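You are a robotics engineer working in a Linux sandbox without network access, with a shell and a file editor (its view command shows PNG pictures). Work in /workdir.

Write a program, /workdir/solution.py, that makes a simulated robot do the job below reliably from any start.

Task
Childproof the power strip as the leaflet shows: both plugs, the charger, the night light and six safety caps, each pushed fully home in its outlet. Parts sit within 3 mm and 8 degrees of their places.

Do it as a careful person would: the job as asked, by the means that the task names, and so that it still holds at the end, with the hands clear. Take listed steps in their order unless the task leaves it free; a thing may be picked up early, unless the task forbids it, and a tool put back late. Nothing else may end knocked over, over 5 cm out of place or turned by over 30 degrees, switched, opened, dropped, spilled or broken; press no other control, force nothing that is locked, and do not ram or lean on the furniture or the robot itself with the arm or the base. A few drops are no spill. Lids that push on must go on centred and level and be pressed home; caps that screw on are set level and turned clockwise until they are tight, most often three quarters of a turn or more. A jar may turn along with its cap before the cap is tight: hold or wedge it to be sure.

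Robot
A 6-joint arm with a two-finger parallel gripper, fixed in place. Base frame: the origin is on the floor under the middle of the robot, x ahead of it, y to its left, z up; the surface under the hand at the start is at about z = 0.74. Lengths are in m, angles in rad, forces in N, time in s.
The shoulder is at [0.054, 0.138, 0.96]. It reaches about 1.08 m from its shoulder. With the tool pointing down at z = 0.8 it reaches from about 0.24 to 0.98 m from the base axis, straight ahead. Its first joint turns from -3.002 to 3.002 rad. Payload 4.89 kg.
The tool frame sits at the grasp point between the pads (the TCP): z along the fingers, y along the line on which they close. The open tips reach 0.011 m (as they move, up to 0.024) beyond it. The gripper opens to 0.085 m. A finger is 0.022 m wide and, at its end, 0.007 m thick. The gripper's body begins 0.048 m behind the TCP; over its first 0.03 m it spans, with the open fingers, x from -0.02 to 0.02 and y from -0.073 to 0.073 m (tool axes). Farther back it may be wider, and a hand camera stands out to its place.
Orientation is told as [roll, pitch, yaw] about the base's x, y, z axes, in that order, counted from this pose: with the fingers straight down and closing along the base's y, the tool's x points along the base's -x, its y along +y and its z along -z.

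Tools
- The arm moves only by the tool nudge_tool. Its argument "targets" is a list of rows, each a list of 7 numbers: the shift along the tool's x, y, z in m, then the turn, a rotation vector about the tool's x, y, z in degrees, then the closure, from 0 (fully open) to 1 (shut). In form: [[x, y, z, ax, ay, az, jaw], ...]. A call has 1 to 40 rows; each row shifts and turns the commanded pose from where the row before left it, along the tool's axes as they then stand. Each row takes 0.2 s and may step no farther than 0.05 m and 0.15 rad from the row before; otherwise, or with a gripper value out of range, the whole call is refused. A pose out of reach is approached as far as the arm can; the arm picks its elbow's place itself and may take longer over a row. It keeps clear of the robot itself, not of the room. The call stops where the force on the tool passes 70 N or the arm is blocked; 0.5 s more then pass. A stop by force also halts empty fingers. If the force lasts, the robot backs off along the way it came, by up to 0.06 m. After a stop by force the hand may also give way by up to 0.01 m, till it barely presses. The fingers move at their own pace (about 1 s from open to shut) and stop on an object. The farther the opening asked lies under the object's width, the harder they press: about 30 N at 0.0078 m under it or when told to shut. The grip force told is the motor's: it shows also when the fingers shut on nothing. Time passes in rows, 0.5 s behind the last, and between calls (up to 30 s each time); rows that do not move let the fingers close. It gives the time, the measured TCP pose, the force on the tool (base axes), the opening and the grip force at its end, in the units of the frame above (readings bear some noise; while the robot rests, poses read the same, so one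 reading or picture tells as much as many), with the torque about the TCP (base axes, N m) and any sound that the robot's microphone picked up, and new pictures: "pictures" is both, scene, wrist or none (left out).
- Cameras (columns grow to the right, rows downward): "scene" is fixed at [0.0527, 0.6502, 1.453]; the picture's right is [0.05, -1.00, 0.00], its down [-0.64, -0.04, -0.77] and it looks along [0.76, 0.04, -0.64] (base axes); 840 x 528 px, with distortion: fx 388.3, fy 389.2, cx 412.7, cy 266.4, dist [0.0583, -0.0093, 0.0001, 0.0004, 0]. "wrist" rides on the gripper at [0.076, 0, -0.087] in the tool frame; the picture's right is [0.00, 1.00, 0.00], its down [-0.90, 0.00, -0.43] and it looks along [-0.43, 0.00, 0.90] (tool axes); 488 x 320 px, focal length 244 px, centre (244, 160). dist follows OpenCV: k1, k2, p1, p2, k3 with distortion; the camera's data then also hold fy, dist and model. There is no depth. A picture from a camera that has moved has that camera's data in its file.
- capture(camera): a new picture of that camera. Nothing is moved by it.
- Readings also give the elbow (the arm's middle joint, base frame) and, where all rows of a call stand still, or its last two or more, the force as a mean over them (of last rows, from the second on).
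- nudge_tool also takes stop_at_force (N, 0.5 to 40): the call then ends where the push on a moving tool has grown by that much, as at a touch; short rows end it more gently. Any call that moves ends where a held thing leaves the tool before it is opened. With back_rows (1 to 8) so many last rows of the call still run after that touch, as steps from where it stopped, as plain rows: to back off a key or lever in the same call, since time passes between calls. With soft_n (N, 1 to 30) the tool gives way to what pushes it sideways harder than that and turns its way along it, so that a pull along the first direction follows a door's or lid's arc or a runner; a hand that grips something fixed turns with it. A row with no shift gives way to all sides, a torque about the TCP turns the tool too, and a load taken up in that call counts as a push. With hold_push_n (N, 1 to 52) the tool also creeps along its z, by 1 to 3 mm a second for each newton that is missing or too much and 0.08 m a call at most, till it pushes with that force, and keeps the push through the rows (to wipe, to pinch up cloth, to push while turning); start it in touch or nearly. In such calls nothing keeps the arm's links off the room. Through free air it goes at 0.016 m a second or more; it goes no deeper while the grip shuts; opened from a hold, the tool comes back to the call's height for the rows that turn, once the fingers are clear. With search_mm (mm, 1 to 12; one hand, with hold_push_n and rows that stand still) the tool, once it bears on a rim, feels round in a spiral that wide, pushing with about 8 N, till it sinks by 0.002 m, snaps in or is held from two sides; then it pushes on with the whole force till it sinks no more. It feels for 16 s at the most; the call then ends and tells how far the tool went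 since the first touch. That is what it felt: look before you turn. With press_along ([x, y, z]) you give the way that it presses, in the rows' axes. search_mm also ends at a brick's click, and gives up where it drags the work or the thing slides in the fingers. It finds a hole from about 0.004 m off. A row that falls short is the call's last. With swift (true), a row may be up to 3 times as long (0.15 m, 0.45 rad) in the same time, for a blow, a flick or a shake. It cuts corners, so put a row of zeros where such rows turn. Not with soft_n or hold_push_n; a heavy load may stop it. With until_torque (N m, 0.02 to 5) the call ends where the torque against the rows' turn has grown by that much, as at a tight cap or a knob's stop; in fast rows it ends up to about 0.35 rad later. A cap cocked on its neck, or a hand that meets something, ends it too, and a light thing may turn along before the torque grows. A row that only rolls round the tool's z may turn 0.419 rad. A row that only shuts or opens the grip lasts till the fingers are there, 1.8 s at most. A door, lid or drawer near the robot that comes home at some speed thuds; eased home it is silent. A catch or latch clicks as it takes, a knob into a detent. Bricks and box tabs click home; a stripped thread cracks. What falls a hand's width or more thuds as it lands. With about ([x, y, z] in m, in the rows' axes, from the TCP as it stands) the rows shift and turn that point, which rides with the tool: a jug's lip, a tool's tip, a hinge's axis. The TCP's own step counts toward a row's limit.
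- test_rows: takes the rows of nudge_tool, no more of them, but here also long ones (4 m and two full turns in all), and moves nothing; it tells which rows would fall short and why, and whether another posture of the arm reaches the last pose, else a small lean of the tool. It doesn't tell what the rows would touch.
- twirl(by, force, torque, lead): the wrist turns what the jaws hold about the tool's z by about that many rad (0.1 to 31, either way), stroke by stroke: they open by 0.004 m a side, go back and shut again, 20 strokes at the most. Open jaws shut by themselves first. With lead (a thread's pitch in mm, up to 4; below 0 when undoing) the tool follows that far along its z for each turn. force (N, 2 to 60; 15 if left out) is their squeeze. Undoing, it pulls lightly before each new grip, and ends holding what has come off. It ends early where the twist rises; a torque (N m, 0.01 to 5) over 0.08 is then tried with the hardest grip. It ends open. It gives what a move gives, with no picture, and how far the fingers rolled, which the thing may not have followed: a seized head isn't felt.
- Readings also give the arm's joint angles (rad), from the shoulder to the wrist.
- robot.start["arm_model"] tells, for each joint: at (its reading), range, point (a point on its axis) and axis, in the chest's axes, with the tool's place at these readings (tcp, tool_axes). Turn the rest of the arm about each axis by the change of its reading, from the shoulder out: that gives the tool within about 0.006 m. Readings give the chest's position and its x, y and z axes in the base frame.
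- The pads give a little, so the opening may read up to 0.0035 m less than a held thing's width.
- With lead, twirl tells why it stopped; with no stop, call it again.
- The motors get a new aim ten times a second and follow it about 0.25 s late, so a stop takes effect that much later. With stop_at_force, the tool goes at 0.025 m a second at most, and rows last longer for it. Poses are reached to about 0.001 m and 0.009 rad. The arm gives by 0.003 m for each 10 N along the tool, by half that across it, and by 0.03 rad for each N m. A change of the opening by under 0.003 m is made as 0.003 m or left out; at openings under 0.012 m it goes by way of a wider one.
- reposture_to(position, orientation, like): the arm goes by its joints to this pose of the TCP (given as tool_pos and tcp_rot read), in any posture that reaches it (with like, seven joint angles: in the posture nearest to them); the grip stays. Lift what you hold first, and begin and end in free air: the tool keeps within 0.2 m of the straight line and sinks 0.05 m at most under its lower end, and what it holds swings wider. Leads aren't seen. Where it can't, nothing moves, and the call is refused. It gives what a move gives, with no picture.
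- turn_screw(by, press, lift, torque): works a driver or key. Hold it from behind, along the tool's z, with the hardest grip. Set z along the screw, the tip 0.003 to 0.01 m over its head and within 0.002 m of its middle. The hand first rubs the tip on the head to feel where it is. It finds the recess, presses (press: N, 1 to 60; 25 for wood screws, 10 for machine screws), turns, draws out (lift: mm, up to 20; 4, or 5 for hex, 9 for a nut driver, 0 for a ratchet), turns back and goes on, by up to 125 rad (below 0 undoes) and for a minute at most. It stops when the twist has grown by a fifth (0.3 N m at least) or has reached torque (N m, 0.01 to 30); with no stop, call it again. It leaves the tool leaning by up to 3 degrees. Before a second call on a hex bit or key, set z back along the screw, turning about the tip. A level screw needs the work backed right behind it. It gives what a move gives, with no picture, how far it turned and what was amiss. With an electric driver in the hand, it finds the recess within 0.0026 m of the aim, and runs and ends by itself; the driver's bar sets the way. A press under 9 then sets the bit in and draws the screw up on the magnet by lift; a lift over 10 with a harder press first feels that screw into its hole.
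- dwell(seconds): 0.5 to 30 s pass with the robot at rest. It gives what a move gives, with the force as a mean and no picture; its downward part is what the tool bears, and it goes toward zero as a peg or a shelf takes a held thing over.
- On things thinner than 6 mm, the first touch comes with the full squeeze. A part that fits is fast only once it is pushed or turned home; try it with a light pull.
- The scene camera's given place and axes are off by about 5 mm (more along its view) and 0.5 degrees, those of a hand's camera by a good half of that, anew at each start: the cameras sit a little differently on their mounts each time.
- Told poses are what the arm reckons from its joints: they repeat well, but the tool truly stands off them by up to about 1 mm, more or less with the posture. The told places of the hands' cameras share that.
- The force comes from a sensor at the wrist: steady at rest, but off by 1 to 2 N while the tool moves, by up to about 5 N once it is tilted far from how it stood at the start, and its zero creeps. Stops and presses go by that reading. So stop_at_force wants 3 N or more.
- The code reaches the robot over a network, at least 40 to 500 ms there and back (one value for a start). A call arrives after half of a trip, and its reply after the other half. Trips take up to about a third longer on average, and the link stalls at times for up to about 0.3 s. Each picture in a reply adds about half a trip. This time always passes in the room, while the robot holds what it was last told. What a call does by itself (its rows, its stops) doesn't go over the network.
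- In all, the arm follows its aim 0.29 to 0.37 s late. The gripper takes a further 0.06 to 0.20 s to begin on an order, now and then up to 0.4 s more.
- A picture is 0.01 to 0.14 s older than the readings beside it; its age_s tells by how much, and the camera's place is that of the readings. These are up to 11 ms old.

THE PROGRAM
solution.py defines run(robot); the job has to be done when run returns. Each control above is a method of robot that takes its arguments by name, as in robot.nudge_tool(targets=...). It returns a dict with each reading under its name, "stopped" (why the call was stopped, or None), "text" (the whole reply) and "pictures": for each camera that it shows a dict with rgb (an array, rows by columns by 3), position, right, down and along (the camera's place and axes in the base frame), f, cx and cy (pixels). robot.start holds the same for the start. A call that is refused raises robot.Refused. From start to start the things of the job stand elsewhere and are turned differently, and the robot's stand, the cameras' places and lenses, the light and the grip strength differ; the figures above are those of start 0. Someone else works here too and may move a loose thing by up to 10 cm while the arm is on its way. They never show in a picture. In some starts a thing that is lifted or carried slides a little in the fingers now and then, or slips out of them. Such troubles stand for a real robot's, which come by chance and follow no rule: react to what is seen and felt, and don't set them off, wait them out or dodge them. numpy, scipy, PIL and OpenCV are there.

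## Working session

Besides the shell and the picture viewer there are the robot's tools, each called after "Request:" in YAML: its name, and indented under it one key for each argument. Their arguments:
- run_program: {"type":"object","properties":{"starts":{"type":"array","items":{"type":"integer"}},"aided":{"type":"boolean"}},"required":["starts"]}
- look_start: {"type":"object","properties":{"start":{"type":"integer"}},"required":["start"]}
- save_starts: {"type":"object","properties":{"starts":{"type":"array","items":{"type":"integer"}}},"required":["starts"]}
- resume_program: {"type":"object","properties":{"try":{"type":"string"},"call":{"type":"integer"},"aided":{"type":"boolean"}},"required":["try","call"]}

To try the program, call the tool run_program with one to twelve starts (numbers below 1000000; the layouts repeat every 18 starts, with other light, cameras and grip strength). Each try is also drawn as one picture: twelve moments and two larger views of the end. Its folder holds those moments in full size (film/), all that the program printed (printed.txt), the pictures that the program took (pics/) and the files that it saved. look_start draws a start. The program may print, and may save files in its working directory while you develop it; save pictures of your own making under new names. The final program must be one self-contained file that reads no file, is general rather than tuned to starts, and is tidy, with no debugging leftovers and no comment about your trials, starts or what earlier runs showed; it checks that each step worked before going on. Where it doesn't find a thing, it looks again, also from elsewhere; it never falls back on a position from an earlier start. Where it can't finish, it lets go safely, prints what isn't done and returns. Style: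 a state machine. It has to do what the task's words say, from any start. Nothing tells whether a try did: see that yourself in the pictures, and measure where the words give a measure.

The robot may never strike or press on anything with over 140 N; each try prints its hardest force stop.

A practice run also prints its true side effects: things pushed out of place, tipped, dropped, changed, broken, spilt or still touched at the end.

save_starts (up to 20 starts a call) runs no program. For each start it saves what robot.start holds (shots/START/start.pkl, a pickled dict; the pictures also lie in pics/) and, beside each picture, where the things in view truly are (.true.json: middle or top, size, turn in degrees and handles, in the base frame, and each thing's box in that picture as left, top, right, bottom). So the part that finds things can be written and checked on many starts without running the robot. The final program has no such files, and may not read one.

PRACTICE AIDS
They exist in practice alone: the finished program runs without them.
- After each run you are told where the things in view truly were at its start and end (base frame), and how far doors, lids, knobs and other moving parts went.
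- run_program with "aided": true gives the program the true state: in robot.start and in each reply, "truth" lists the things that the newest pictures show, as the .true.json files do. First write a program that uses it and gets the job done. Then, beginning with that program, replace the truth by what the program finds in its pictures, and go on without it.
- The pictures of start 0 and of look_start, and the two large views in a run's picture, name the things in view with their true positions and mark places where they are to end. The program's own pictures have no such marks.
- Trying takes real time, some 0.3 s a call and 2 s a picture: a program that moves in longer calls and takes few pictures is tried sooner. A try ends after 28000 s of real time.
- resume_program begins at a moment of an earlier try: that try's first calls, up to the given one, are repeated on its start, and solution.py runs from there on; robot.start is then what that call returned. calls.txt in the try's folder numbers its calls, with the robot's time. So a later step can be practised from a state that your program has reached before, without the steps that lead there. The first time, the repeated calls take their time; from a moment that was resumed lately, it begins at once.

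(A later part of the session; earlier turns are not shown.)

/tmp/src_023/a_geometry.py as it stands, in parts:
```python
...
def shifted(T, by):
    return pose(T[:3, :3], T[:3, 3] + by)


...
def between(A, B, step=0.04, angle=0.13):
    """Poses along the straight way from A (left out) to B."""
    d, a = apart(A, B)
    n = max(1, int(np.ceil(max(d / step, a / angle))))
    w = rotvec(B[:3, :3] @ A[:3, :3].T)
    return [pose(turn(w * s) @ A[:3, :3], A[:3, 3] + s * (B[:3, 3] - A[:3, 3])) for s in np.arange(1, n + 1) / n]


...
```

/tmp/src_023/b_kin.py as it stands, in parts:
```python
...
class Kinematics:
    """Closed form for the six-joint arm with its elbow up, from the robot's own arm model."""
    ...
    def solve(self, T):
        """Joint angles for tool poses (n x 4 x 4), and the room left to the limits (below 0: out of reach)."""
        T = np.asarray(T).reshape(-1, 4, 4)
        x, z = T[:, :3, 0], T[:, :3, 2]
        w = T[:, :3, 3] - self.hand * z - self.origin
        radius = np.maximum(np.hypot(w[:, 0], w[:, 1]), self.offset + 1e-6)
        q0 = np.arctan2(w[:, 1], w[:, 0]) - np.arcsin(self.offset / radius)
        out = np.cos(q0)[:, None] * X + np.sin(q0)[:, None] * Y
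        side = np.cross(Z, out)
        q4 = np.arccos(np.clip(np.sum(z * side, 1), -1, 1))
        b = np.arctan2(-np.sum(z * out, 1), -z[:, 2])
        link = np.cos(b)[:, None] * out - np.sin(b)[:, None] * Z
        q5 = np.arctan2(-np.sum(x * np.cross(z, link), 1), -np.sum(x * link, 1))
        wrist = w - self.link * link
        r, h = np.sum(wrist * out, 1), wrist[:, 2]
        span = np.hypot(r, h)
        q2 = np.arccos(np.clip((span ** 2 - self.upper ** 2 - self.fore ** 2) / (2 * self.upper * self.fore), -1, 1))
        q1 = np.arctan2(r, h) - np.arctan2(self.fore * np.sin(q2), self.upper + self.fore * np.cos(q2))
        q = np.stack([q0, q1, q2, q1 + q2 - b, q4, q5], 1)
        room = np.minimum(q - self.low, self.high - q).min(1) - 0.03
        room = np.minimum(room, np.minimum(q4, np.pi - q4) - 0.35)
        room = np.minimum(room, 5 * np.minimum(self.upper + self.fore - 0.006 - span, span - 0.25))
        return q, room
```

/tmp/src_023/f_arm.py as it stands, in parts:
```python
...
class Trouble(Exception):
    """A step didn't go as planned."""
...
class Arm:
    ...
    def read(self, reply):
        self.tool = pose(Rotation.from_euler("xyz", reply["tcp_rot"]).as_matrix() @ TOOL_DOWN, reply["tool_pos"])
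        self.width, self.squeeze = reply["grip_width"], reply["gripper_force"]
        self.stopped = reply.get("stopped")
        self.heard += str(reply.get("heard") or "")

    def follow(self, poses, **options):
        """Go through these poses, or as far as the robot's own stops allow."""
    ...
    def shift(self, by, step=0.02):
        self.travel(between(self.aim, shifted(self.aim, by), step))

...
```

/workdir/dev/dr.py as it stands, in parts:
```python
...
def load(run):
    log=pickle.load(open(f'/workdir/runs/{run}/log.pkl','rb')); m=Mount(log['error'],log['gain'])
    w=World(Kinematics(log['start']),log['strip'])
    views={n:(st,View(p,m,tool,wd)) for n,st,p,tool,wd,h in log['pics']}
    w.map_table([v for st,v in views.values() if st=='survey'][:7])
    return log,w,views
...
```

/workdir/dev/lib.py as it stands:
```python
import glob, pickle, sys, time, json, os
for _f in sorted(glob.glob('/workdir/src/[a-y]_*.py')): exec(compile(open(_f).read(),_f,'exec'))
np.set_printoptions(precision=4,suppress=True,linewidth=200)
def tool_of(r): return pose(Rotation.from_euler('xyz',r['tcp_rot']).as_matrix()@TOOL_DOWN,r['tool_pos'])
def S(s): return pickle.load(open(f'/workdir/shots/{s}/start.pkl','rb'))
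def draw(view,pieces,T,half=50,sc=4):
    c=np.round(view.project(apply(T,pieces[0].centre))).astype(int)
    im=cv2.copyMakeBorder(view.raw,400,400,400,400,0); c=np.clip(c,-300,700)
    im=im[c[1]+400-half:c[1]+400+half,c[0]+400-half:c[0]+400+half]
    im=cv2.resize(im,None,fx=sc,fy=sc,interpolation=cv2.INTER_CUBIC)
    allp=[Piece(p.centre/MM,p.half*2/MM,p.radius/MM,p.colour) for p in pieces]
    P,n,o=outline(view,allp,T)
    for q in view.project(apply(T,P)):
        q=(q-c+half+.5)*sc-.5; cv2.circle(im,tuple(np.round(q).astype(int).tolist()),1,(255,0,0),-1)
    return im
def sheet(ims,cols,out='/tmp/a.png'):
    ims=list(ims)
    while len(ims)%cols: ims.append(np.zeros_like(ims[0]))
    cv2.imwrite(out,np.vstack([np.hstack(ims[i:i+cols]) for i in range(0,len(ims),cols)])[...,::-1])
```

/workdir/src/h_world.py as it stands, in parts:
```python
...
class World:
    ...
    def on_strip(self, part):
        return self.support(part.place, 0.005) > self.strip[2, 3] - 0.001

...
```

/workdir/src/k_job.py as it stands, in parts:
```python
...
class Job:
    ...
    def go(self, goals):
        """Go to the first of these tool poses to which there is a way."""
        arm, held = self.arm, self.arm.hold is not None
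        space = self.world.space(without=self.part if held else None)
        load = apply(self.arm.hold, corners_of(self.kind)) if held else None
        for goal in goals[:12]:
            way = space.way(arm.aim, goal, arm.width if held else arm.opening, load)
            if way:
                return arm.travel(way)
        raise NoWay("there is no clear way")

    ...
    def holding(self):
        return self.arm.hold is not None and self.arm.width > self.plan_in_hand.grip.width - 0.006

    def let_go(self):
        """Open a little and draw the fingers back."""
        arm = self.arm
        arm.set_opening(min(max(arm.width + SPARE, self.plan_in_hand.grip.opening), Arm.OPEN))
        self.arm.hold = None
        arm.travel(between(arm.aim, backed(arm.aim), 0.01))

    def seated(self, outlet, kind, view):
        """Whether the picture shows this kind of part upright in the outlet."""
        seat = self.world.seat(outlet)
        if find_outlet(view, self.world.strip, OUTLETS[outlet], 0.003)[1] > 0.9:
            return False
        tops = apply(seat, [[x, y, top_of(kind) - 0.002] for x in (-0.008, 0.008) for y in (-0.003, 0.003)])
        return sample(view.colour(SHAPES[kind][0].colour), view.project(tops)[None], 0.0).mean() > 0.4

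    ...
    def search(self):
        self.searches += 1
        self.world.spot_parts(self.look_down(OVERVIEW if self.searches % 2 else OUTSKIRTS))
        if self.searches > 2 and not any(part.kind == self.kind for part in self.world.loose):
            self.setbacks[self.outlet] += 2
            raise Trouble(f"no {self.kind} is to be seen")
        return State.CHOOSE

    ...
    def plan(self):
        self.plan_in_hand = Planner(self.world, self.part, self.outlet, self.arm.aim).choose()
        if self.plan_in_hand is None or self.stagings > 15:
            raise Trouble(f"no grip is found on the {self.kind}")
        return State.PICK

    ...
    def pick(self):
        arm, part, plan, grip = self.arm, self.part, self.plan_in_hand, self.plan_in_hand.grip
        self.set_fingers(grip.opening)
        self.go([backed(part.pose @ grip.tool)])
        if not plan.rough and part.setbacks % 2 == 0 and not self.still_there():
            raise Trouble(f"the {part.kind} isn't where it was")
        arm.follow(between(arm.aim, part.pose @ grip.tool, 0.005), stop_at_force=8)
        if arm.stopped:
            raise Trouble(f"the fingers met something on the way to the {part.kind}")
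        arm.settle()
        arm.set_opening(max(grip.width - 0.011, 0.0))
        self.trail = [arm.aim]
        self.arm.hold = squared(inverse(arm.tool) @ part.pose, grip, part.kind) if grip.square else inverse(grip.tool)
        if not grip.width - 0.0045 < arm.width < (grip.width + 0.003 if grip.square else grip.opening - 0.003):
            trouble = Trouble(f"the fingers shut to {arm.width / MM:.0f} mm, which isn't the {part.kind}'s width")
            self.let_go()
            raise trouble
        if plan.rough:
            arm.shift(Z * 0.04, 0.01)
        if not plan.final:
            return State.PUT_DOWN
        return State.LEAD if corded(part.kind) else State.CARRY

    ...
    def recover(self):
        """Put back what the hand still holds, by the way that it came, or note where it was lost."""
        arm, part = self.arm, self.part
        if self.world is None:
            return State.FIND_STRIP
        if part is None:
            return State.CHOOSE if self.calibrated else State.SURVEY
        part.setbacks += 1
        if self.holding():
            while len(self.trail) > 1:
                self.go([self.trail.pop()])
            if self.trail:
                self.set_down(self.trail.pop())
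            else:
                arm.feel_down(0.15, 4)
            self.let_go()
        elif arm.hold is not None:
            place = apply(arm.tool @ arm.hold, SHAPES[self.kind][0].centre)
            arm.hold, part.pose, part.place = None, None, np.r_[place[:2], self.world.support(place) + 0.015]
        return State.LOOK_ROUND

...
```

Request:
resume_program:
  try: "026_start51"
  call: 763

```text
start 51: the program ran to its end; ended at 1448 s after 0 calls; force stops 0; side effects: ps hush plug is still touched; picture: runs/027_start51/film.png
truly, at the start (base frame, m): safety cap middle [0.254, 0.574, 0.755], turned 71.0 degrees; safety cap middle [0.256, 0.681, 0.755], turned -59.0 degrees; safety cap middle [0.392, 0.376, 0.755], turned 132.0 degrees; safety cap middle [0.602, 0.621, 0.755], turned 149.0 degrees; safety cap middle [0.426, 0.432, 0.755], turned 62.0 degrees; safety cap middle [0.593, 0.317, 0.755], turned -157.0 degrees; phone charger middle [0.81, 0.202, 0.754], turned -57.0 degrees; night light middle [0.838, 0.3, 0.758], turned -96.0 degrees; baby monitor plug middle [0.548, 0.698, 0.749], turned -141.0 degrees; sound machine plug middle [0.904, 0.35, 0.749], turned 35.0 degrees
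truly, at the end (base frame, m): safety cap middle [0.531, 0.503, 0.771], turned 135.0 degrees; safety cap middle [0.61, 0.424, 0.771], turned -45.0 degrees; safety cap middle [0.651, 0.465, 0.771], turned 135.0 degrees; safety cap middle [0.65, 0.384, 0.771], turned 135.0 degrees; safety cap middle [0.691, 0.425, 0.771], turned 135.0 degrees; safety cap middle [0.612, 0.504, 0.771], turned 135.0 degrees; phone charger middle [0.571, 0.463, 0.781], turned -45.0 degrees; night light middle [0.689, 0.344, 0.787], turned -45.0 degrees; baby monitor plug middle [0.548, 0.698, 0.749], turned -141.0 degrees; sound machine plug middle [0.675, 0.34, 0.846], turned 103.0 degrees; sound machine cord middle [0.867, 0.365, 0.785]; leaflet middle [0.812, 0.643, 0.873], turned -45.0 degrees; cap holder middle [0.418, 0.625, 0.75], turned -47.0 degrees
time_s: 1448.1
tool_pos: [0.6662, 0.3409, 0.8687]
tcp_rot: [-0.161, -0.285, 0.272]
contact_force: [-1.3, -1.2, 30.3]
moment: [-0.02, -0.31, -0.01]
grip_width: 0.026
gripper_force: 25.4
joint angles: [0.386, 0.565, 0.0, 1.688, 2.517, 1.763, 0.112]
elbow: [0.269, 0.0921, 1.3191]
joints allow a turn about the tool's z of: [2.793, -3.142]
chest position: [-0.0005, -0.0002, 0.9599]
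chest axes: [[1.0, 0.0, 0.0007], [0.0, 1.0, 0.0004], [-0.0007, -0.0004, 1.0]]
```

Request:
resume_program:
  try: "026_start48"
  call: 797

```text
start 48: the program ran to its end; ended at 1579 s after 0 calls; force stops 0; side effects: none; picture: runs/028_start48/film.png
truly, at the start (base frame, m): safety cap middle [0.347, 0.468, 0.755], turned -160.0 degrees; safety cap middle [0.614, 0.675, 0.755], turned 35.0 degrees; safety cap middle [0.77, 0.516, 0.755], turned 69.0 degrees; safety cap middle [0.445, 0.494, 0.755], turned -129.0 degrees; safety cap middle [0.292, 0.747, 0.755], turned -88.0 degrees; safety cap middle [0.608, 0.366, 0.755], turned -143.0 degrees; phone charger middle [0.85, 0.284, 0.754], turned -8.0 degrees; night light middle [0.748, 0.206, 0.758], turned -76.0 degrees; baby monitor plug middle [0.527, 0.727, 0.749], turned -115.0 degrees; sound machine plug middle [0.907, 0.339, 0.749], turned 25.0 degrees; cap holder middle [0.442, 0.671, 0.75], turned -49.0 degrees
truly, at the end (base frame, m): safety cap middle [0.646, 0.459, 0.771], turned 134.0 degrees; safety cap middle [0.726, 0.46, 0.771], turned -45.0 degrees; safety cap middle [0.647, 0.54, 0.771], turned 135.0 degrees; safety cap middle [0.566, 0.538, 0.771], turned -45.0 degrees; safety cap middle [0.685, 0.419, 0.771], turned -45.0 degrees; safety cap middle [0.687, 0.5, 0.771], turned -45.0 degrees; phone charger middle [0.606, 0.499, 0.781], turned 135.0 degrees; night light middle [0.725, 0.379, 0.787], turned 135.0 degrees; baby monitor plug middle [0.496, 0.536, 0.757], turned 66.0 degrees; sound machine plug middle [0.766, 0.42, 0.784], turned 135.0 degrees; cap holder middle [0.442, 0.671, 0.75], turned -49.0 degrees; baby monitor cord middle [0.566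, 0.714, 0.754]; baby monitor middle [0.523, 0.945, 0.792], turned -23.0 degrees; leaflet middle [0.828, 0.672, 0.873], turned -49.0 degrees
time_s: 1579.3
tool_pos: [0.3882, 0.5827, 0.8448]
tcp_rot: [-0.377, 1.002, 2.485]
contact_force: [2.3, 0.3, 2.3]
moment: [0.06, 0.53, -0.1]
grip_width: 0.0851
gripper_force: 0.0
joint angles: [1.166, 0.799, 0.0, 1.728, 2.841, 2.587, -1.703]
elbow: [0.174, 0.283, 1.2559]
out of reach, approached as far as the arm can: row 11 (row 11: the arm would meet the robot's body; short by 0.013 m and 0.087 rad)
joints allow a turn about the tool's z of: [2.269, 0.0]
chest position: [-0.0001, -0.0001, 0.9599]
chest axes: [[1.0, 0.0001, 0.0], [-0.0001, 1.0, 0.0], [0.0, 0.0, 1.0]]
```

```bash
cd /workdir; cat > /tmp/q4.py <<'EOF'
exec(open('/workdir/dev/lib.py').read())
res={}
for f in glob.glob('/workdir/runs/02[136]_*/log.pkl'):
    log=pickle.load(open(f,'rb')); k=Kinematics(log['start'])
    for n,st,p,tool,w,h in log['pics']:
        q=k.solve(tool)[0][0]; res.setdefault(st,[]).append(q)
for st,q in res.items():
    q=np.array(q); print(st,len(q),np.percentile(q[:,4],[0,1,50,99,100]).round(2), 'q3',np.percentile(q[:,3],[0,50,100]).round(2))
q=np.vstack(list(res.values())); print(q[q[:,4]>2.35].round(2))
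EOF
python3 /tmp/q4.py
```

```text
survey 112 [1.32 1.32 1.58 1.91 1.92] q3 [1.08 1.44 2.03]
calibrate 64 [1.2  1.2  1.69 2.27 2.27] q3 [1.45 2.11 3.1 ]
locate 653 [0.47 0.7  1.57 2.44 2.44] q3 [1.12 2.04 3.54]
pick 252 [0.61 0.62 1.57 2.32 2.61] q3 [1.17 2.18 3.99]
right 44 [1.37 1.38 1.49 1.55 1.55] q3 [1.78 2.28 2.59]
carry 34 [1.34 1.34 1.42 1.51 1.52] q3 [2.2  2.49 3.08]
inspect 38 [1.57 1.57 1.63 1.71 1.72] q3 [1.26 1.42 1.79]
look_round 221 [0.46 0.53 1.57 2.42 2.55] q3 [1.03 1.77 3.62]
search 28 [1.32 1.33 1.57 1.8  1.8 ] q3 [1.11 1.46 2.22]
[[ 0.83  1.08  1.11  2.44  2.42 -1.9 ]
 [ 0.7   1.03  1.25  2.68  2.37 -2.09]
 [ 0.66  0.77  1.53  1.87  2.35 -1.  ]
 [ 0.91  0.97  1.42  2.82  2.35 -2.16]
 [ 1.    1.25  0.63  1.7   2.4  -1.87]
 [ 0.69  0.87  1.52  2.49  2.43 -1.71]
 [ 0.75  0.82  1.73  2.9   2.39 -2.02]
 [ 1.03  1.12  1.    2.36  2.39 -1.36]
 [ 0.99  1.18  0.75  1.68  2.41 -1.25]
 [ 1.09  1.27  0.62  1.9   2.41 -2.13]
 [ 0.76  0.72  1.83  2.57  2.44 -1.6 ]
 [ 1.02  0.67  2.13  3.14  2.4  -2.02]
 [ 1.28  0.56  2.18  2.77  2.44 -1.62]
 [ 1.35  0.89  1.53  2.67  2.41 -1.9 ]
 [ 1.22  1.28  0.63  2.06  2.4  -2.32]
 [ 0.44  0.72  1.82  2.64  2.43 -1.7 ]
 [ 0.44  1.24  0.66  1.74  2.41 -1.91]
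 [ 1.19  1.19  0.77  1.85  2.41 -1.97]
 [ 0.86  1.03  1.21  2.46  2.42 -1.86]
 [ 0.59  0.88  1.43  2.55  2.42 -1.88]
 [ 0.33  1.05  0.97  1.67  2.38 -1.09]
 [ 0.5   0.75  1.89  2.97  2.4  -2.  ]
 [ 0.67  0.77  1.85  2.97  2.36 -1.51]
 [ 1.14  1.19  0.63  1.43  2.37 -1.05]
 [ 0.47  0.91  1.3   1.97  2.42 -1.26]
 [ 0.73  0.79  1.82  2.94  2.39 -2.03]
 [ 0.69  0.73  1.7   2.24  2.42 -1.32]
 [ 1.01  1.19  0.74  1.74  2.4  -1.85]
 [ 1.01  1.07  1.07  2.18  2.44 -1.63]
 [ 1.05  1.21  0.77  1.97  2.44 -1.56]
 [ 0.34  1.06  1.05  2.01  2.44 -1.45]
 [ 0.94  1.23  0.78  2.19  2.41 -2.35]
 [ 0.8   0.83  1.68  2.78  2.4  -1.94]
 [ 0.87  0.77  1.57  2.03  2.37 -1.69]
 [ 0.54  1.14  0.8   1.93  2.44 -1.54]
 [ 0.84  1.11  0.87  1.91  2.44 -1.49]
 [ 0.91  1.24  0.74  2.15  2.43 -1.78]
 [ 1.04  0.67  2.09  3.05  2.4  -1.97]
 [ 1.13  1.33  0.48  1.79  2.42 -2.07]
 [ 0.82  1.1   1.06  2.43  2.41 -1.92]
 [ 1.11  1.29  0.52  1.52  2.38 -1.72]
 [ 1.    1.28  0.74  1.91  2.61 -1.44]
 [ 0.91  1.27  0.77  2.31  2.41 -1.94]
 [ 0.68  0.6   1.81  2.82  2.37 -2.11]
 [ 0.58  0.68  1.61  2.54  2.42 -1.9 ]
 [ 0.69  0.56  1.86  2.83  2.37 -2.1 ]
 [ 0.99  0.7   1.59  2.64  2.39 -2.04]
 [ 1.08  1.01  0.87  1.56  2.4  -1.13]
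 [ 0.78  1.16  0.52  1.39  2.41 -1.19]
 [ 1.11  0.71  1.66  2.6   2.43 -1.87]
 [ 1.    0.79  1.93  3.62  2.37 -2.33]
 [ 0.85  1.07  0.67  1.38  2.38 -1.09]
 [ 0.83  1.13  0.55  1.34  2.38 -1.11]
 [ 0.81  1.06  0.7   1.51  2.38 -1.78]
 [ 0.67  1.22  0.56  1.77  2.55 -1.95]
 [ 0.89  0.86  1.24  2.27  2.43 -1.81]
 [ 1.04  0.75  1.5   2.56  2.4  -1.97]]
```

```bash
cd /workdir; grep -h -E "rough True|DROP|^pick|^put_down|TRUE" runs/026_start51/detail.txt | cut -c1-170 | head -60; for r in 48 49 50 51; do grep -c "rough True" runs/026_start$r/detail.txt; done
```

```text
   DROP cap at [-97.  43.  49.]
   DROP cap at [20. 48. 45.]
[242s #133-133 cpu1.9] plan final False rough True o73 sq False w8 m-0.72 tilt 45>45 to [0.392 0.787 0.752]
pick: the fingers shut to 0 mm, which isn't the cap's width
   TRUE cap [-190.  152.  -18.] tilt 129 map [([-166.0, 131.0, -14.0], 0.85), ([-184.0, 148.0, -14.0], 0.81)]
   TRUE cap [-162.  127.  -18.] tilt 57 map [([-166.0, 131.0, -14.0], 0.85), ([-184.0, 148.0, -14.0], 0.81)]
   DROP cap at [26. -1. 50.]
   TRUE cap [26. 37. 17.] tilt 170 map [([26.0, 35.0, 18.0], 0.94)]
[327s #180-180 cpu2.1] plan final False rough True o73 sq False w8 m0.66 tilt 15>15 to [0.552 0.35  0.752]
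   DROP cap at [-136.  -17.   48.]
   TRUE cap [-136.  -17.   15.] tilt 0 map [([-131.0, -19.0, 18.0], 0.9)]
[547s #286-286 cpu2.0] plan final False rough True o73 sq False w8 m0.65 tilt 0>0 to [0.492 0.41  0.752]
   DROP cap at [-42. -16.  36.]
   TRUE cap [-68. -29.  14.] tilt 57 map [([-73.0, -33.0, 18.0], 0.64)]
[683s #357-357 cpu2.2] plan final False rough True o73 sq False w8 m0.66 tilt 0>0 to [0.492 0.41  0.752]
[787s #414-414 cpu1.5] plan final False rough True o73 sq False w8 m0.12 tilt 0>0 to [0.393 0.787 0.752]
   DROP cap at [ 37. -34.  37.]
   TRUE cap [ 40. -84. -21.] tilt 52 map [([42.0, -85.0, -14.0], 0.81)]
pick: the fingers shut to 8 mm, which isn't the cap's width
   TRUE cap [ 29. -82. -21.] tilt 52 map [([32.0, -82.0, -14.0], 0.83)]
put_down: a move fell short: stopped in row 3: the held thing left the tool; e is now the measured one
   TRUE cap [ 23. -83. -21.] tilt 52 map [([26.0, -84.0, -14.0], 0.82)]
put_down: a move fell short: stopped in row 2: the held thing left the tool; e is now the measured one
   TRUE cap [  7. -88. -18.] tilt 129 map [([10.0, -86.0, -14.0], 0.82)]
[998s #530-530 cpu2.7] plan final False rough True o73 sq False w8 m0.66 tilt 0>0 to [0.55  0.351 0.752]
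   DROP night light at [128. -54.  46.]
   TRUE night light [ 131. -154.  -14.] tilt 90 map [([134.0, -172.0, -10.0], 0.53)]
   DROP charger at [-43. -56.  48.]
   TRUE pink plug [321.  17. -23.] tilt 90 map [([323.0, 21.0, -21.0], 0.9)]
   DROP teal plug at [-103.   46.   38.]
   TRUE teal plug [-83.  42.  11.] tilt 90 map [([-82.0, 46.0, 11.0], 0.9)]
5
8
5
6
```

```bash
cd /workdir; python3 - <<'EOF'
def sub(f,a,b):
    s=open(f).read(); assert s.count(a)==1,(f,a,s.count(a)); open(f,'w').write(s.replace(a,b))
J='src/k_job.py'
sub('src/b_kin.py','''        room = np.minimum(room, np.minimum(q4, np.pi - q4) - 0.35)
''','''        room = np.minimum(room, np.minimum(q4 - 0.35, 2.53 - q4))  # bent farther, the hand would meet the arm
''')
sub(J,'''        if plan.rough:
            arm.shift(Z * 0.04, 0.01)
''','''        if plan.rough or self.world.on_strip(part):
            self.lift()
''')
sub(J,'''    def seated(self, outlet''','''    def lift(self):
        """Draw the held part straight up, out of any slots that its blades are in."""
        arm = self.arm
        arm.follow(between(arm.aim, shifted(arm.aim, Z * 0.035), 0.005), stop_at_force=40)
        if arm.stopped or not self.holding():
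            self.let_go()
            raise Trouble(f"the {self.kind} can't be lifted")

    def seated(self, outlet''')
sub(J,'''        if self.holding():
            while len(self.trail) > 1:
''','''        if self.holding():
            self.lift()
            while len(self.trail) > 1:
''')
s=open(J).read().replace('self.arm.hold','arm.hold')
import re
# restore self.arm.hold in methods that have no local name for the arm
out=[]
for block in re.split(r'(?=\n    def )',s):
    if not re.search(r'\n\s+arm(, [\w, ]+)? = self\.arm',block): block=re.sub(r'(?<![\w.])arm\.hold','self.arm.hold',block)
    out.append(block)
s=''.join(out).replace('arm, held = self.arm, arm.hold is not None','arm, held = self.arm, self.arm.hold is not None')
open(J,'w').write(s)
EOF
diff <(cat /tmp/src_023/k_job.py) src/k_job.py | grep -E "^>.*hold" | head -40; python3 -m pyflakes --version 2>/dev/null; ./mk.sh dev/dbg.py
```

```text
>         load = apply(arm.hold, corners_of(self.kind)) if held else None
>         arm.hold = None
>         if arm.stopped or not self.holding():
>         arm.hold = squared(inverse(arm.tool) @ part.pose, grip, part.kind) if grip.square else inverse(grip.tool)
>         under = self.world.floor - apply(tool @ arm.hold, corners_of(self.kind))[:, 2].min()
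>         self.part.pose, self.part.place = None, apply(arm.tool @ arm.hold, SHAPES[self.kind][0].centre)
>             arm.hold = inverse(arm.tool) @ T
>             plan.grip = replace(plan.grip, tool=inverse(arm.hold))
>         arm.follow(between(arm.aim, shifted(seat, Z * (BLADE + 2.5) * MM) @ inverse(arm.hold), 0.006), stop_at_force=6)
1997 solution.py
```

Request:
run_program:
  starts: [66,67,68,69,52,53,54,55,56,57,58,59]
  aided: true

```text
start 66: the program ran to its end; ended at 697 s after 378 calls; force stops 0; side effects: none; picture: runs/029_start66/film.png
truly, at the start (base frame, m): safety cap middle [0.347, 0.468, 0.755], turned -160.0 degrees; safety cap middle [0.614, 0.675, 0.755], turned 35.0 degrees; safety cap middle [0.77, 0.516, 0.755], turned 69.0 degrees; safety cap middle [0.445, 0.494, 0.755], turned -129.0 degrees; safety cap middle [0.292, 0.747, 0.755], turned -88.0 degrees; safety cap middle [0.608, 0.366, 0.755], turned -143.0 degrees; phone charger middle [0.85, 0.284, 0.754], turned -8.0 degrees; night light middle [0.748, 0.206, 0.758], turned -76.0 degrees; baby monitor plug middle [0.527, 0.727, 0.749], turned -115.0 degrees; sound machine plug middle [0.907, 0.339, 0.749], turned 25.0 degrees
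truly, at the end (base frame, m): safety cap middle [0.646, 0.459, 0.771], turned 135.0 degrees; safety cap middle [0.726, 0.46, 0.771], turned -45.0 degrees; safety cap middle [0.647, 0.54, 0.771], turned 136.0 degrees; safety cap middle [0.566, 0.538, 0.771], turned -45.0 degrees; safety cap middle [0.685, 0.419, 0.771], turned -45.0 degrees; safety cap middle [0.687, 0.5, 0.771], turned 135.0 degrees; phone charger middle [0.606, 0.499, 0.781], turned 135.0 degrees; night light middle [0.725, 0.38, 0.787], turned 135.0 degrees; baby monitor plug middle [0.607, 0.579, 0.784], turned 135.0 degrees; sound machine plug middle [0.765, 0.421, 0.784], turned 135.0 degrees; cap holder middle [0.442, 0.671, 0.75], turned -49.0 degrees
#378 All ten outlets are filled as the leaflet shows.
SETBACKS 0 stagings 0 snaps 10

start 67: the program ran to its end; ended at 630 s after 337 calls; force stops 0; side effects: none; picture: runs/029_start67/film.png
truly, at the start (base frame, m): safety cap middle [0.767, 0.611, 0.755], turned -142.0 degrees; safety cap middle [0.629, 0.334, 0.755], turned 108.0 degrees; safety cap middle [0.584, 0.457, 0.755], turned -150.0 degrees; safety cap middle [0.667, 0.381, 0.755], turned 59.0 degrees; safety cap middle [0.454, 0.513, 0.755], turned 121.0 degrees; safety cap middle [0.422, 0.733, 0.755], turned 105.0 degrees; phone charger middle [0.881, 0.167, 0.754], turned 2.0 degrees; night light middle [1.012, 0.133, 0.758], turned -33.0 degrees; baby monitor plug middle [0.638, 0.696, 0.749], turned -99.0 degrees; sound machine plug middle [1.001, 0.309, 0.749], turned 46.0 degrees
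truly, at the end (base frame, m): safety cap middle [0.753, 0.504, 0.771], turned 135.0 degrees; safety cap middle [0.832, 0.425, 0.771], turned 135.0 degrees; safety cap middle [0.672, 0.503, 0.771], turned 135.0 degrees; safety cap middle [0.792, 0.465, 0.771], turned 135.0 degrees; safety cap middle [0.751, 0.424, 0.771], turned 135.0 degrees; safety cap middle [0.791, 0.384, 0.771], turned 135.0 degrees; phone charger middle [0.712, 0.464, 0.781], turned 135.0 degrees; night light middle [0.831, 0.345, 0.787], turned 135.0 degrees; baby monitor plug middle [0.713, 0.544, 0.784], turned 135.0 degrees; sound machine plug middle [0.872, 0.386, 0.784], turned 135.0 degrees; cap holder middle [0.555, 0.626, 0.75], turned -45.0 degrees
#337 All ten outlets are filled as the leaflet shows.
SETBACKS 0 stagings 1 snaps 10

start 68: the program ran to its end; ended at 381 s after 120 calls; force stops 0; side effects: none; picture: runs/029_start68/film.png
truly, at the start (base frame, m): safety cap middle [0.422, 0.369, 0.755], turned 40.0 degrees; safety cap middle [0.508, 0.362, 0.755], turned 2.0 degrees; safety cap middle [0.658, 0.257, 0.755], turned 167.0 degrees; safety cap middle [0.69, 0.539, 0.755], turned 125.0 degrees; safety cap middle [0.596, 0.683, 0.755], turned 83.0 degrees; safety cap middle [0.335, 0.528, 0.755], turned 171.0 degrees; phone charger middle [0.829, 0.097, 0.754], turned -4.0 degrees; night light middle [0.956, 0.038, 0.758], turned -48.0 degrees; baby monitor plug middle [0.597, 0.604, 0.749], turned -131.0 degrees; sound machine plug middle [1.047, 0.253, 0.749], turned 27.0 degrees; cap holder middle [0.527, 0.543, 0.75], turned -40.0 degrees; baby monitor cord middle [0.572, 0.726, 0.743]
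truly, at the end (base frame, m): phone charger middle [0.829, 0.097, 0.754], turned -4.0 degrees
#10 find_strip: the power strip isn't to be seen
#21 find_strip: the power strip isn't to be seen
#32 find_strip: the power strip isn't to be seen
#43 find_strip: the power strip isn't to be seen
#54 find_strip: the power strip isn't to be seen
#65 find_strip: the power strip isn't to be seen
#76 find_strip: the power strip isn't to be seen
#87 find_strip: the power strip isn't to be seen
#98 find_strip: the power strip isn't to be seen
#109 find_strip: the power strip isn't to be seen
#120 find_strip: the power strip isn't to be seen
#120 Not done: cap in the back row, outlet 2; cap in the back row, outlet 3; cap in the back row, outlet 4; cap in the front row, outlet 1; cap in the front row, out
SETBACKS 11 stagings 0 snaps 0

start 69: the program ran to its end; ended at 671 s after 334 calls; force stops 0; side effects: none; picture: runs/029_start69/film.png
truly, at the start (base frame, m): safety cap middle [0.254, 0.574, 0.755], turned 71.0 degrees; safety cap middle [0.256, 0.681, 0.755], turned -59.0 degrees; safety cap middle [0.392, 0.376, 0.755], turned 132.0 degrees; safety cap middle [0.602, 0.621, 0.755], turned 149.0 degrees; safety cap middle [0.426, 0.432, 0.755], turned 62.0 degrees; safety cap middle [0.593, 0.317, 0.755], turned -157.0 degrees; phone charger middle [0.81, 0.202, 0.754], turned -57.0 degrees; night light middle [0.838, 0.3, 0.758], turned -96.0 degrees; baby monitor plug middle [0.548, 0.698, 0.749], turned -141.0 degrees; sound machine plug middle [0.904, 0.35, 0.749], turned 35.0 degrees; cap holder middle [0.418, 0.625, 0.75], turned -47.0 degrees
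truly, at the end (base frame, m): safety cap middle [0.61, 0.424, 0.771], turned -45.0 degrees; safety cap middle [0.65, 0.384, 0.771], turned -45.0 degrees; safety cap middle [0.531, 0.503, 0.771], turned 135.0 degrees; safety cap middle [0.612, 0.504, 0.771], turned 135.0 degrees; safety cap middle [0.691, 0.425, 0.771], turned 135.0 degrees; safety cap middle [0.651, 0.465, 0.771], turned 135.0 degrees; phone charger middle [0.571, 0.463, 0.781], turned 135.0 degrees; night light middle [0.69, 0.344, 0.787], turned 135.0 degrees; baby monitor plug middle [0.572, 0.544, 0.784], turned 135.0 degrees; sound machine plug middle [0.73, 0.385, 0.784], turned 135.0 degrees; cap holder middle [0.418, 0.625, 0.75], turned -47.0 degrees
#334 All ten outlets are filled as the leaflet shows.
SETBACKS 0 stagings 0 snaps 10

start 52: the program ran to its end; ended at 777 s after 385 calls; force stops 0; side effects: none; picture: runs/029_start52/film.png
truly, at the start (base frame, m): safety cap middle [0.418, 0.796, 0.755], turned 147.0 degrees; safety cap middle [0.374, 0.501, 0.755], turned -139.0 degrees; safety cap middle [0.618, 0.678, 0.755], turned 23.0 degrees; safety cap middle [0.372, 0.602, 0.755], turned 163.0 degrees; safety cap middle [0.51, 0.723, 0.754], turned 76.0 degrees; safety cap middle [0.621, 0.345, 0.755], turned -161.0 degrees; phone charger middle [0.85, 0.259, 0.754], turned -39.0 degrees; night light middle [0.943, 0.24, 0.758], turned -66.0 degrees; baby monitor plug middle [0.549, 0.753, 0.749], turned -119.0 degrees; sound machine plug middle [0.914, 0.38, 0.749], turned 36.0 degrees; cap holder middle [0.449, 0.661, 0.75], turned -45.0 degrees
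truly, at the end (base frame, m): safety cap middle [0.646, 0.459, 0.771], turned 135.0 degrees; safety cap middle [0.726, 0.46, 0.771], turned 135.0 degrees; safety cap middle [0.685, 0.419, 0.771], turned 135.0 degrees; safety cap middle [0.566, 0.538, 0.771], turned 135.0 degrees; safety cap middle [0.687, 0.5, 0.771], turned -45.0 degrees; safety cap middle [0.647, 0.54, 0.771], turned 135.0 degrees; phone charger middle [0.606, 0.499, 0.781], turned 135.0 degrees; night light middle [0.725, 0.38, 0.787], turned 135.0 degrees; baby monitor plug middle [0.607, 0.579, 0.784], turned 135.0 degrees; sound machine plug middle [0.766, 0.421, 0.784], turned 135.0 degrees; cap holder middle [0.449, 0.661, 0.75], turned -45.0 degrees
#385 All ten outlets are filled as the leaflet shows.
SETBACKS 0 stagings 3 snaps 10

start 53: the program ran to its end; ended at 594 s after 341 calls; force stops 0; side effects: none; picture: runs/029_start53/film.png
truly, at the start (base frame, m): safety cap middle [0.383, 0.296, 0.755], turned -166.0 degrees; safety cap middle [0.62, 0.144, 0.755], turned -72.0 degrees; safety cap middle [0.547, 0.269, 0.755], turned -175.0 degrees; safety cap middle [0.59, 0.575, 0.755], turned -56.0 degrees; safety cap middle [0.758, 0.391, 0.755], turned 50.0 degrees; safety cap middle [0.357, 0.504, 0.755], turned 20.0 degrees; phone charger middle [0.824, 0.088, 0.754], turned -19.0 degrees; night light middle [0.978, 0.03, 0.758], turned -62.0 degrees; baby monitor plug middle [0.634, 0.518, 0.749], turned -123.0 degrees; sound machine plug middle [0.924, 0.127, 0.749], turned 52.0 degrees; cap holder middle [0.485, 0.466, 0.75], turned -45.0 degrees
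truly, at the end (base frame, m): safety cap middle [0.681, 0.282, 0.771], turned 134.0 degrees; safety cap middle [0.762, 0.284, 0.771], turned -45.0 degrees; safety cap middle [0.722, 0.323, 0.771], turned 135.0 degrees; safety cap middle [0.602, 0.361, 0.771], turned -45.0 degrees; safety cap middle [0.682, 0.363, 0.771], turned 135.0 degrees; safety cap middle [0.721, 0.243, 0.771], turned -45.0 degrees; phone charger middle [0.642, 0.322, 0.781], turned -45.0 degrees; night light middle [0.76, 0.203, 0.787], turned -45.0 degrees; baby monitor plug middle [0.643, 0.402, 0.784], turned 135.0 degrees; sound machine plug middle [0.801, 0.244, 0.784], turned 135.0 degrees; cap holder middle [0.485, 0.466, 0.75], turned -45.0 degrees
#341 All ten outlets are filled as the leaflet shows.
SETBACKS 0 stagings 0 snaps 10

start 54: the program ran to its end; ended at 811 s after 358 calls; force stops 0; side effects: none; picture: runs/029_start54/film.png
truly, at the start (base frame, m): safety cap middle [0.411, 0.441, 0.755], turned -123.0 degrees; safety cap middle [0.638, 0.365, 0.755], turned -164.0 degrees; safety cap middle [0.6, 0.611, 0.755], turned 137.0 degrees; safety cap middle [0.593, 0.701, 0.755], turned -38.0 degrees; safety cap middle [0.774, 0.624, 0.755], turned -131.0 degrees; safety cap middle [0.544, 0.441, 0.755], turned 164.0 degrees; phone charger middle [0.784, 0.255, 0.754], turned -19.0 degrees; night light middle [0.832, 0.178, 0.758], turned -33.0 degrees; baby monitor plug middle [0.651, 0.736, 0.749], turned -138.0 degrees; sound machine plug middle [0.976, 0.351, 0.749], turned 51.0 degrees
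truly, at the end (base frame, m): safety cap middle [0.756, 0.419, 0.771], turned 135.0 degrees; safety cap middle [0.757, 0.5, 0.771], turned 135.0 degrees; safety cap middle [0.797, 0.46, 0.771], turned 135.0 degrees; safety cap middle [0.716, 0.459, 0.771], turned -45.0 degrees; safety cap middle [0.718, 0.54, 0.771], turned -44.0 degrees; safety cap middle [0.637, 0.538, 0.771], turned 135.0 degrees; phone charger middle [0.677, 0.499, 0.781], turned 135.0 degrees; night light middle [0.796, 0.38, 0.787], turned 135.0 degrees; baby monitor plug middle [0.678, 0.579, 0.784], turned 135.0 degrees; sound machine plug middle [0.837, 0.421, 0.784], turned 135.0 degrees; cap holder middle [0.484, 0.668, 0.75], turned -58.0 degrees
#358 All ten outlets are filled as the leaflet shows.
SETBACKS 0 stagings 2 snaps 10

start 55: the program ran to its end; ended at 715 s after 349 calls; force stops 0; side effects: none; picture: runs/029_start55/film.png
truly, at the start (base frame, m): safety cap middle [0.47, 0.684, 0.755], turned -107.0 degrees; safety cap middle [0.248, 0.495, 0.755], turned -134.0 degrees; safety cap middle [0.551, 0.364, 0.755], turned 124.0 degrees; safety cap middle [0.485, 0.774, 0.755], turned 47.0 degrees; safety cap middle [0.443, 0.325, 0.755], turned 27.0 degrees; safety cap middle [0.722, 0.548, 0.755], turned 49.0 degrees; phone charger middle [0.822, 0.202, 0.754], turned -14.0 degrees; night light middle [0.859, 0.296, 0.758], turned -52.0 degrees; baby monitor plug middle [0.519, 0.644, 0.749], turned -129.0 degrees; sound machine plug middle [0.947, 0.236, 0.749], turned 63.0 degrees
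truly, at the end (base frame, m): safety cap middle [0.531, 0.503, 0.771], turned -44.0 degrees; safety cap middle [0.61, 0.424, 0.771], turned 135.0 degrees; safety cap middle [0.651, 0.465, 0.771], turned 135.0 degrees; safety cap middle [0.65, 0.384, 0.771], turned -45.0 degrees; safety cap middle [0.691, 0.425, 0.771], turned -45.0 degrees; safety cap middle [0.612, 0.504, 0.771], turned 135.0 degrees; phone charger middle [0.571, 0.463, 0.781], turned 135.0 degrees; night light middle [0.69, 0.344, 0.787], turned 135.0 degrees; baby monitor plug middle [0.572, 0.544, 0.784], turned 135.0 degrees; sound machine plug middle [0.731, 0.385, 0.784], turned 135.0 degrees; cap holder middle [0.415, 0.625, 0.75], turned -45.0 degrees
#349 All ten outlets are filled as the leaflet shows.
SETBACKS 0 stagings 2 snaps 10

start 56: the program ran to its end; ended at 816 s after 409 calls; force stops 0; side effects: none; picture: runs/029_start56/film.png
truly, at the start (base frame, m): safety cap middle [0.367, 0.619, 0.755], turned -104.0 degrees; safety cap middle [0.578, 0.569, 0.751], turned 50.0 degrees; safety cap middle [0.562, 0.441, 0.755], turned -67.0 degrees; safety cap middle [0.626, 0.801, 0.755], turned 116.0 degrees; safety cap middle [0.502, 0.467, 0.755], turned 118.0 degrees; safety cap middle [0.697, 0.314, 0.755], turned 23.0 degrees; phone charger middle [0.809, 0.258, 0.754], turned -60.0 degrees; night light middle [0.859, 0.143, 0.758], turned -89.0 degrees; baby monitor plug middle [0.692, 0.659, 0.749], turned -114.0 degrees; sound machine plug middle [1.02, 0.282, 0.749], turned 54.0 degrees; cap holder middle [0.52, 0.661, 0.75], turned -45.0 degrees
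truly, at the end (base frame, m): safety cap middle [0.716, 0.459, 0.771], turned -45.0 degrees; safety cap middle [0.756, 0.419, 0.771], turned 135.0 degrees; safety cap middle [0.718, 0.54, 0.771], turned -45.0 degrees; safety cap middle [0.637, 0.538, 0.771], turned 135.0 degrees; safety cap middle [0.797, 0.46, 0.771], turned 135.0 degrees; safety cap middle [0.757, 0.5, 0.771], turned -45.0 degrees; phone charger middle [0.677, 0.499, 0.781], turned 135.0 degrees; night light middle [0.796, 0.38, 0.787], turned 135.0 degrees; baby monitor plug middle [0.679, 0.58, 0.784], turned 135.0 degrees; sound machine plug middle [0.837, 0.421, 0.784], turned 135.0 degrees; cap holder middle [0.52, 0.661, 0.75], turned -45.0 degrees
#36 pick: the fingers met something on the way to the cap
#243 insert: the night light's blades don't find the slots
#409 All ten outlets are filled as the leaflet shows.
SETBACKS 2 stagings 1 snaps 10

start 57: the program ran to its end; ended at 395 s after 120 calls; force stops 0; side effects: none; picture: runs/029_start57/film.png
truly, at the start (base frame, m): safety cap middle [0.483, 0.42, 0.755], turned 107.0 degrees; safety cap middle [0.895, 0.493, 0.755], turned 149.0 degrees; safety cap middle [0.804, 0.582, 0.755], turned -49.0 degrees; safety cap middle [0.451, 0.63, 0.755], turned 29.0 degrees; safety cap middle [0.684, 0.413, 0.755], turned -138.0 degrees; safety cap middle [0.669, 0.621, 0.755], turned 138.0 degrees; phone charger middle [0.928, 0.207, 0.754], turned -45.0 degrees; night light middle [0.858, 0.129, 0.758], turned -82.0 degrees; baby monitor plug middle [0.726, 0.655, 0.749], turned -98.0 degrees; sound machine plug middle [1.058, 0.32, 0.749], turned 39.0 degrees
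truly, at the end (base frame, m): safety cap middle [0.895, 0.493, 0.755], turned 149.0 degrees; safety cap middle [0.804, 0.582, 0.755], turned -49.0 degrees; phone charger middle [0.928, 0.207, 0.754], turned -45.0 degrees; sound machine plug middle [1.058, 0.32, 0.749], turned 39.0 degrees
#10 find_strip: the power strip isn't to be seen
#21 find_strip: the power strip isn't to be seen
#32 find_strip: the power strip isn't to be seen
#43 find_strip: the power strip isn't to be seen
#54 find_strip: the power strip isn't to be seen
#65 find_strip: the power strip isn't to be seen
#76 find_strip: the power strip isn't to be seen
#87 find_strip: the power strip isn't to be seen
#98 find_strip: the power strip isn't to be seen
#109 find_strip: the power strip isn't to be seen
#120 find_strip: the power strip isn't to be seen
#120 Not done: cap in the back row, outlet 2; cap in the back row, outlet 3; cap in the back row, outlet 4; cap in the front row, outlet 1; cap in the front row, out
SETBACKS 11 stagings 0 snaps 0

start 58: the program ran to its end; ended at 744 s after 385 calls; force stops 0; side effects: none; picture: runs/029_start58/film.png
truly, at the start (base frame, m): safety cap middle [0.713, 0.569, 0.755], turned 91.0 degrees; safety cap middle [0.705, 0.345, 0.755], turned -48.0 degrees; safety cap middle [0.891, 0.486, 0.755], turned 174.0 degrees; safety cap middle [0.833, 0.541, 0.755], turned 43.0 degrees; safety cap middle [0.506, 0.411, 0.755], turned 22.0 degrees; safety cap middle [0.637, 0.419, 0.755], turned -155.0 degrees; phone charger middle [0.883, 0.187, 0.754], turned -16.0 degrees; night light middle [1.066, 0.094, 0.758], turned -37.0 degrees; baby monitor plug middle [0.755, 0.658, 0.749], turned -124.0 degrees; sound machine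 plug middle [1.074, 0.218, 0.749], turned 48.0 degrees
truly, at the end (base frame, m): safety cap middle [0.827, 0.349, 0.771], turned 135.0 degrees; safety cap middle [0.868, 0.39, 0.771], turned -45.0 degrees; safety cap middle [0.828, 0.429, 0.771], turned 135.0 degrees; safety cap middle [0.788, 0.469, 0.771], turned -45.0 degrees; safety cap middle [0.787, 0.388, 0.771], turned -45.0 degrees; safety cap middle [0.708, 0.467, 0.771], turned 135.0 degrees; phone charger middle [0.748, 0.428, 0.781], turned 135.0 degrees; night light middle [0.866, 0.309, 0.787], turned 135.0 degrees; baby monitor plug middle [0.749, 0.509, 0.784], turned 135.0 degrees; sound machine plug middle [0.907, 0.35, 0.784], turned 135.0 degrees
#151 carry: a move fell short: stopped in row 5: the held thing left the tool; the commanded pose is now the measured one
#385 All ten outlets are filled as the leaflet shows.
SETBACKS 1 stagings 2 snaps 10

start 59: the program ran to its end; ended at 947 s after 496 calls; force stops 0; side effects: none; picture: runs/029_start59/film.png
truly, at the start (base frame, m): safety cap middle [0.345, 0.697, 0.751], turned 16.0 degrees; safety cap middle [0.587, 0.329, 0.755], turned 111.0 degrees; safety cap middle [0.325, 0.427, 0.755], turned -122.0 degrees; safety cap middle [0.487, 0.824, 0.755], turned 24.0 degrees; safety cap middle [0.53, 0.384, 0.755], turned 77.0 degrees; safety cap middle [0.456, 0.424, 0.755], turned 138.0 degrees; phone charger middle [0.645, 0.241, 0.754], turned -9.0 degrees; night light middle [0.684, 0.167, 0.758], turned -37.0 degrees; baby monitor plug middle [0.488, 0.733, 0.749], turned -142.0 degrees; sound machine plug middle [0.874, 0.259, 0.749], turned 47.0 degrees; cap holder middle [0.432, 0.628, 0.75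], turned -54.0 degrees
truly, at the end (base frame, m): safety cap middle [0.61, 0.424, 0.771], turned -45.0 degrees; safety cap middle [0.651, 0.465, 0.771], turned 135.0 degrees; safety cap middle [0.531, 0.503, 0.771], turned -45.0 degrees; safety cap middle [0.65, 0.384, 0.771], turned -45.0 degrees; safety cap middle [0.612, 0.504, 0.771], turned 136.0 degrees; safety cap middle [0.691, 0.425, 0.771], turned 135.0 degrees; phone charger middle [0.571, 0.463, 0.781], turned 134.0 degrees; night light middle [0.689, 0.344, 0.787], turned 135.0 degrees; baby monitor plug middle [0.573, 0.544, 0.784], turned 135.0 degrees; sound machine plug middle [0.731, 0.386, 0.784], turned 135.0 degrees; cap holder middle [0.432, 0.628, 0.75], turned -54.0 degrees; sound machine cord middle [0.832, 0.359, 0.769]
#284 insert: the pink plug's blades don't find the slots
#350 press: the pink plug stands 3.3 mm proud
#379 insert: the pink plug's blades don't find the slots
#496 All ten outlets are filled as the leaflet shows.
SETBACKS 3 stagings 0 snaps 10
```

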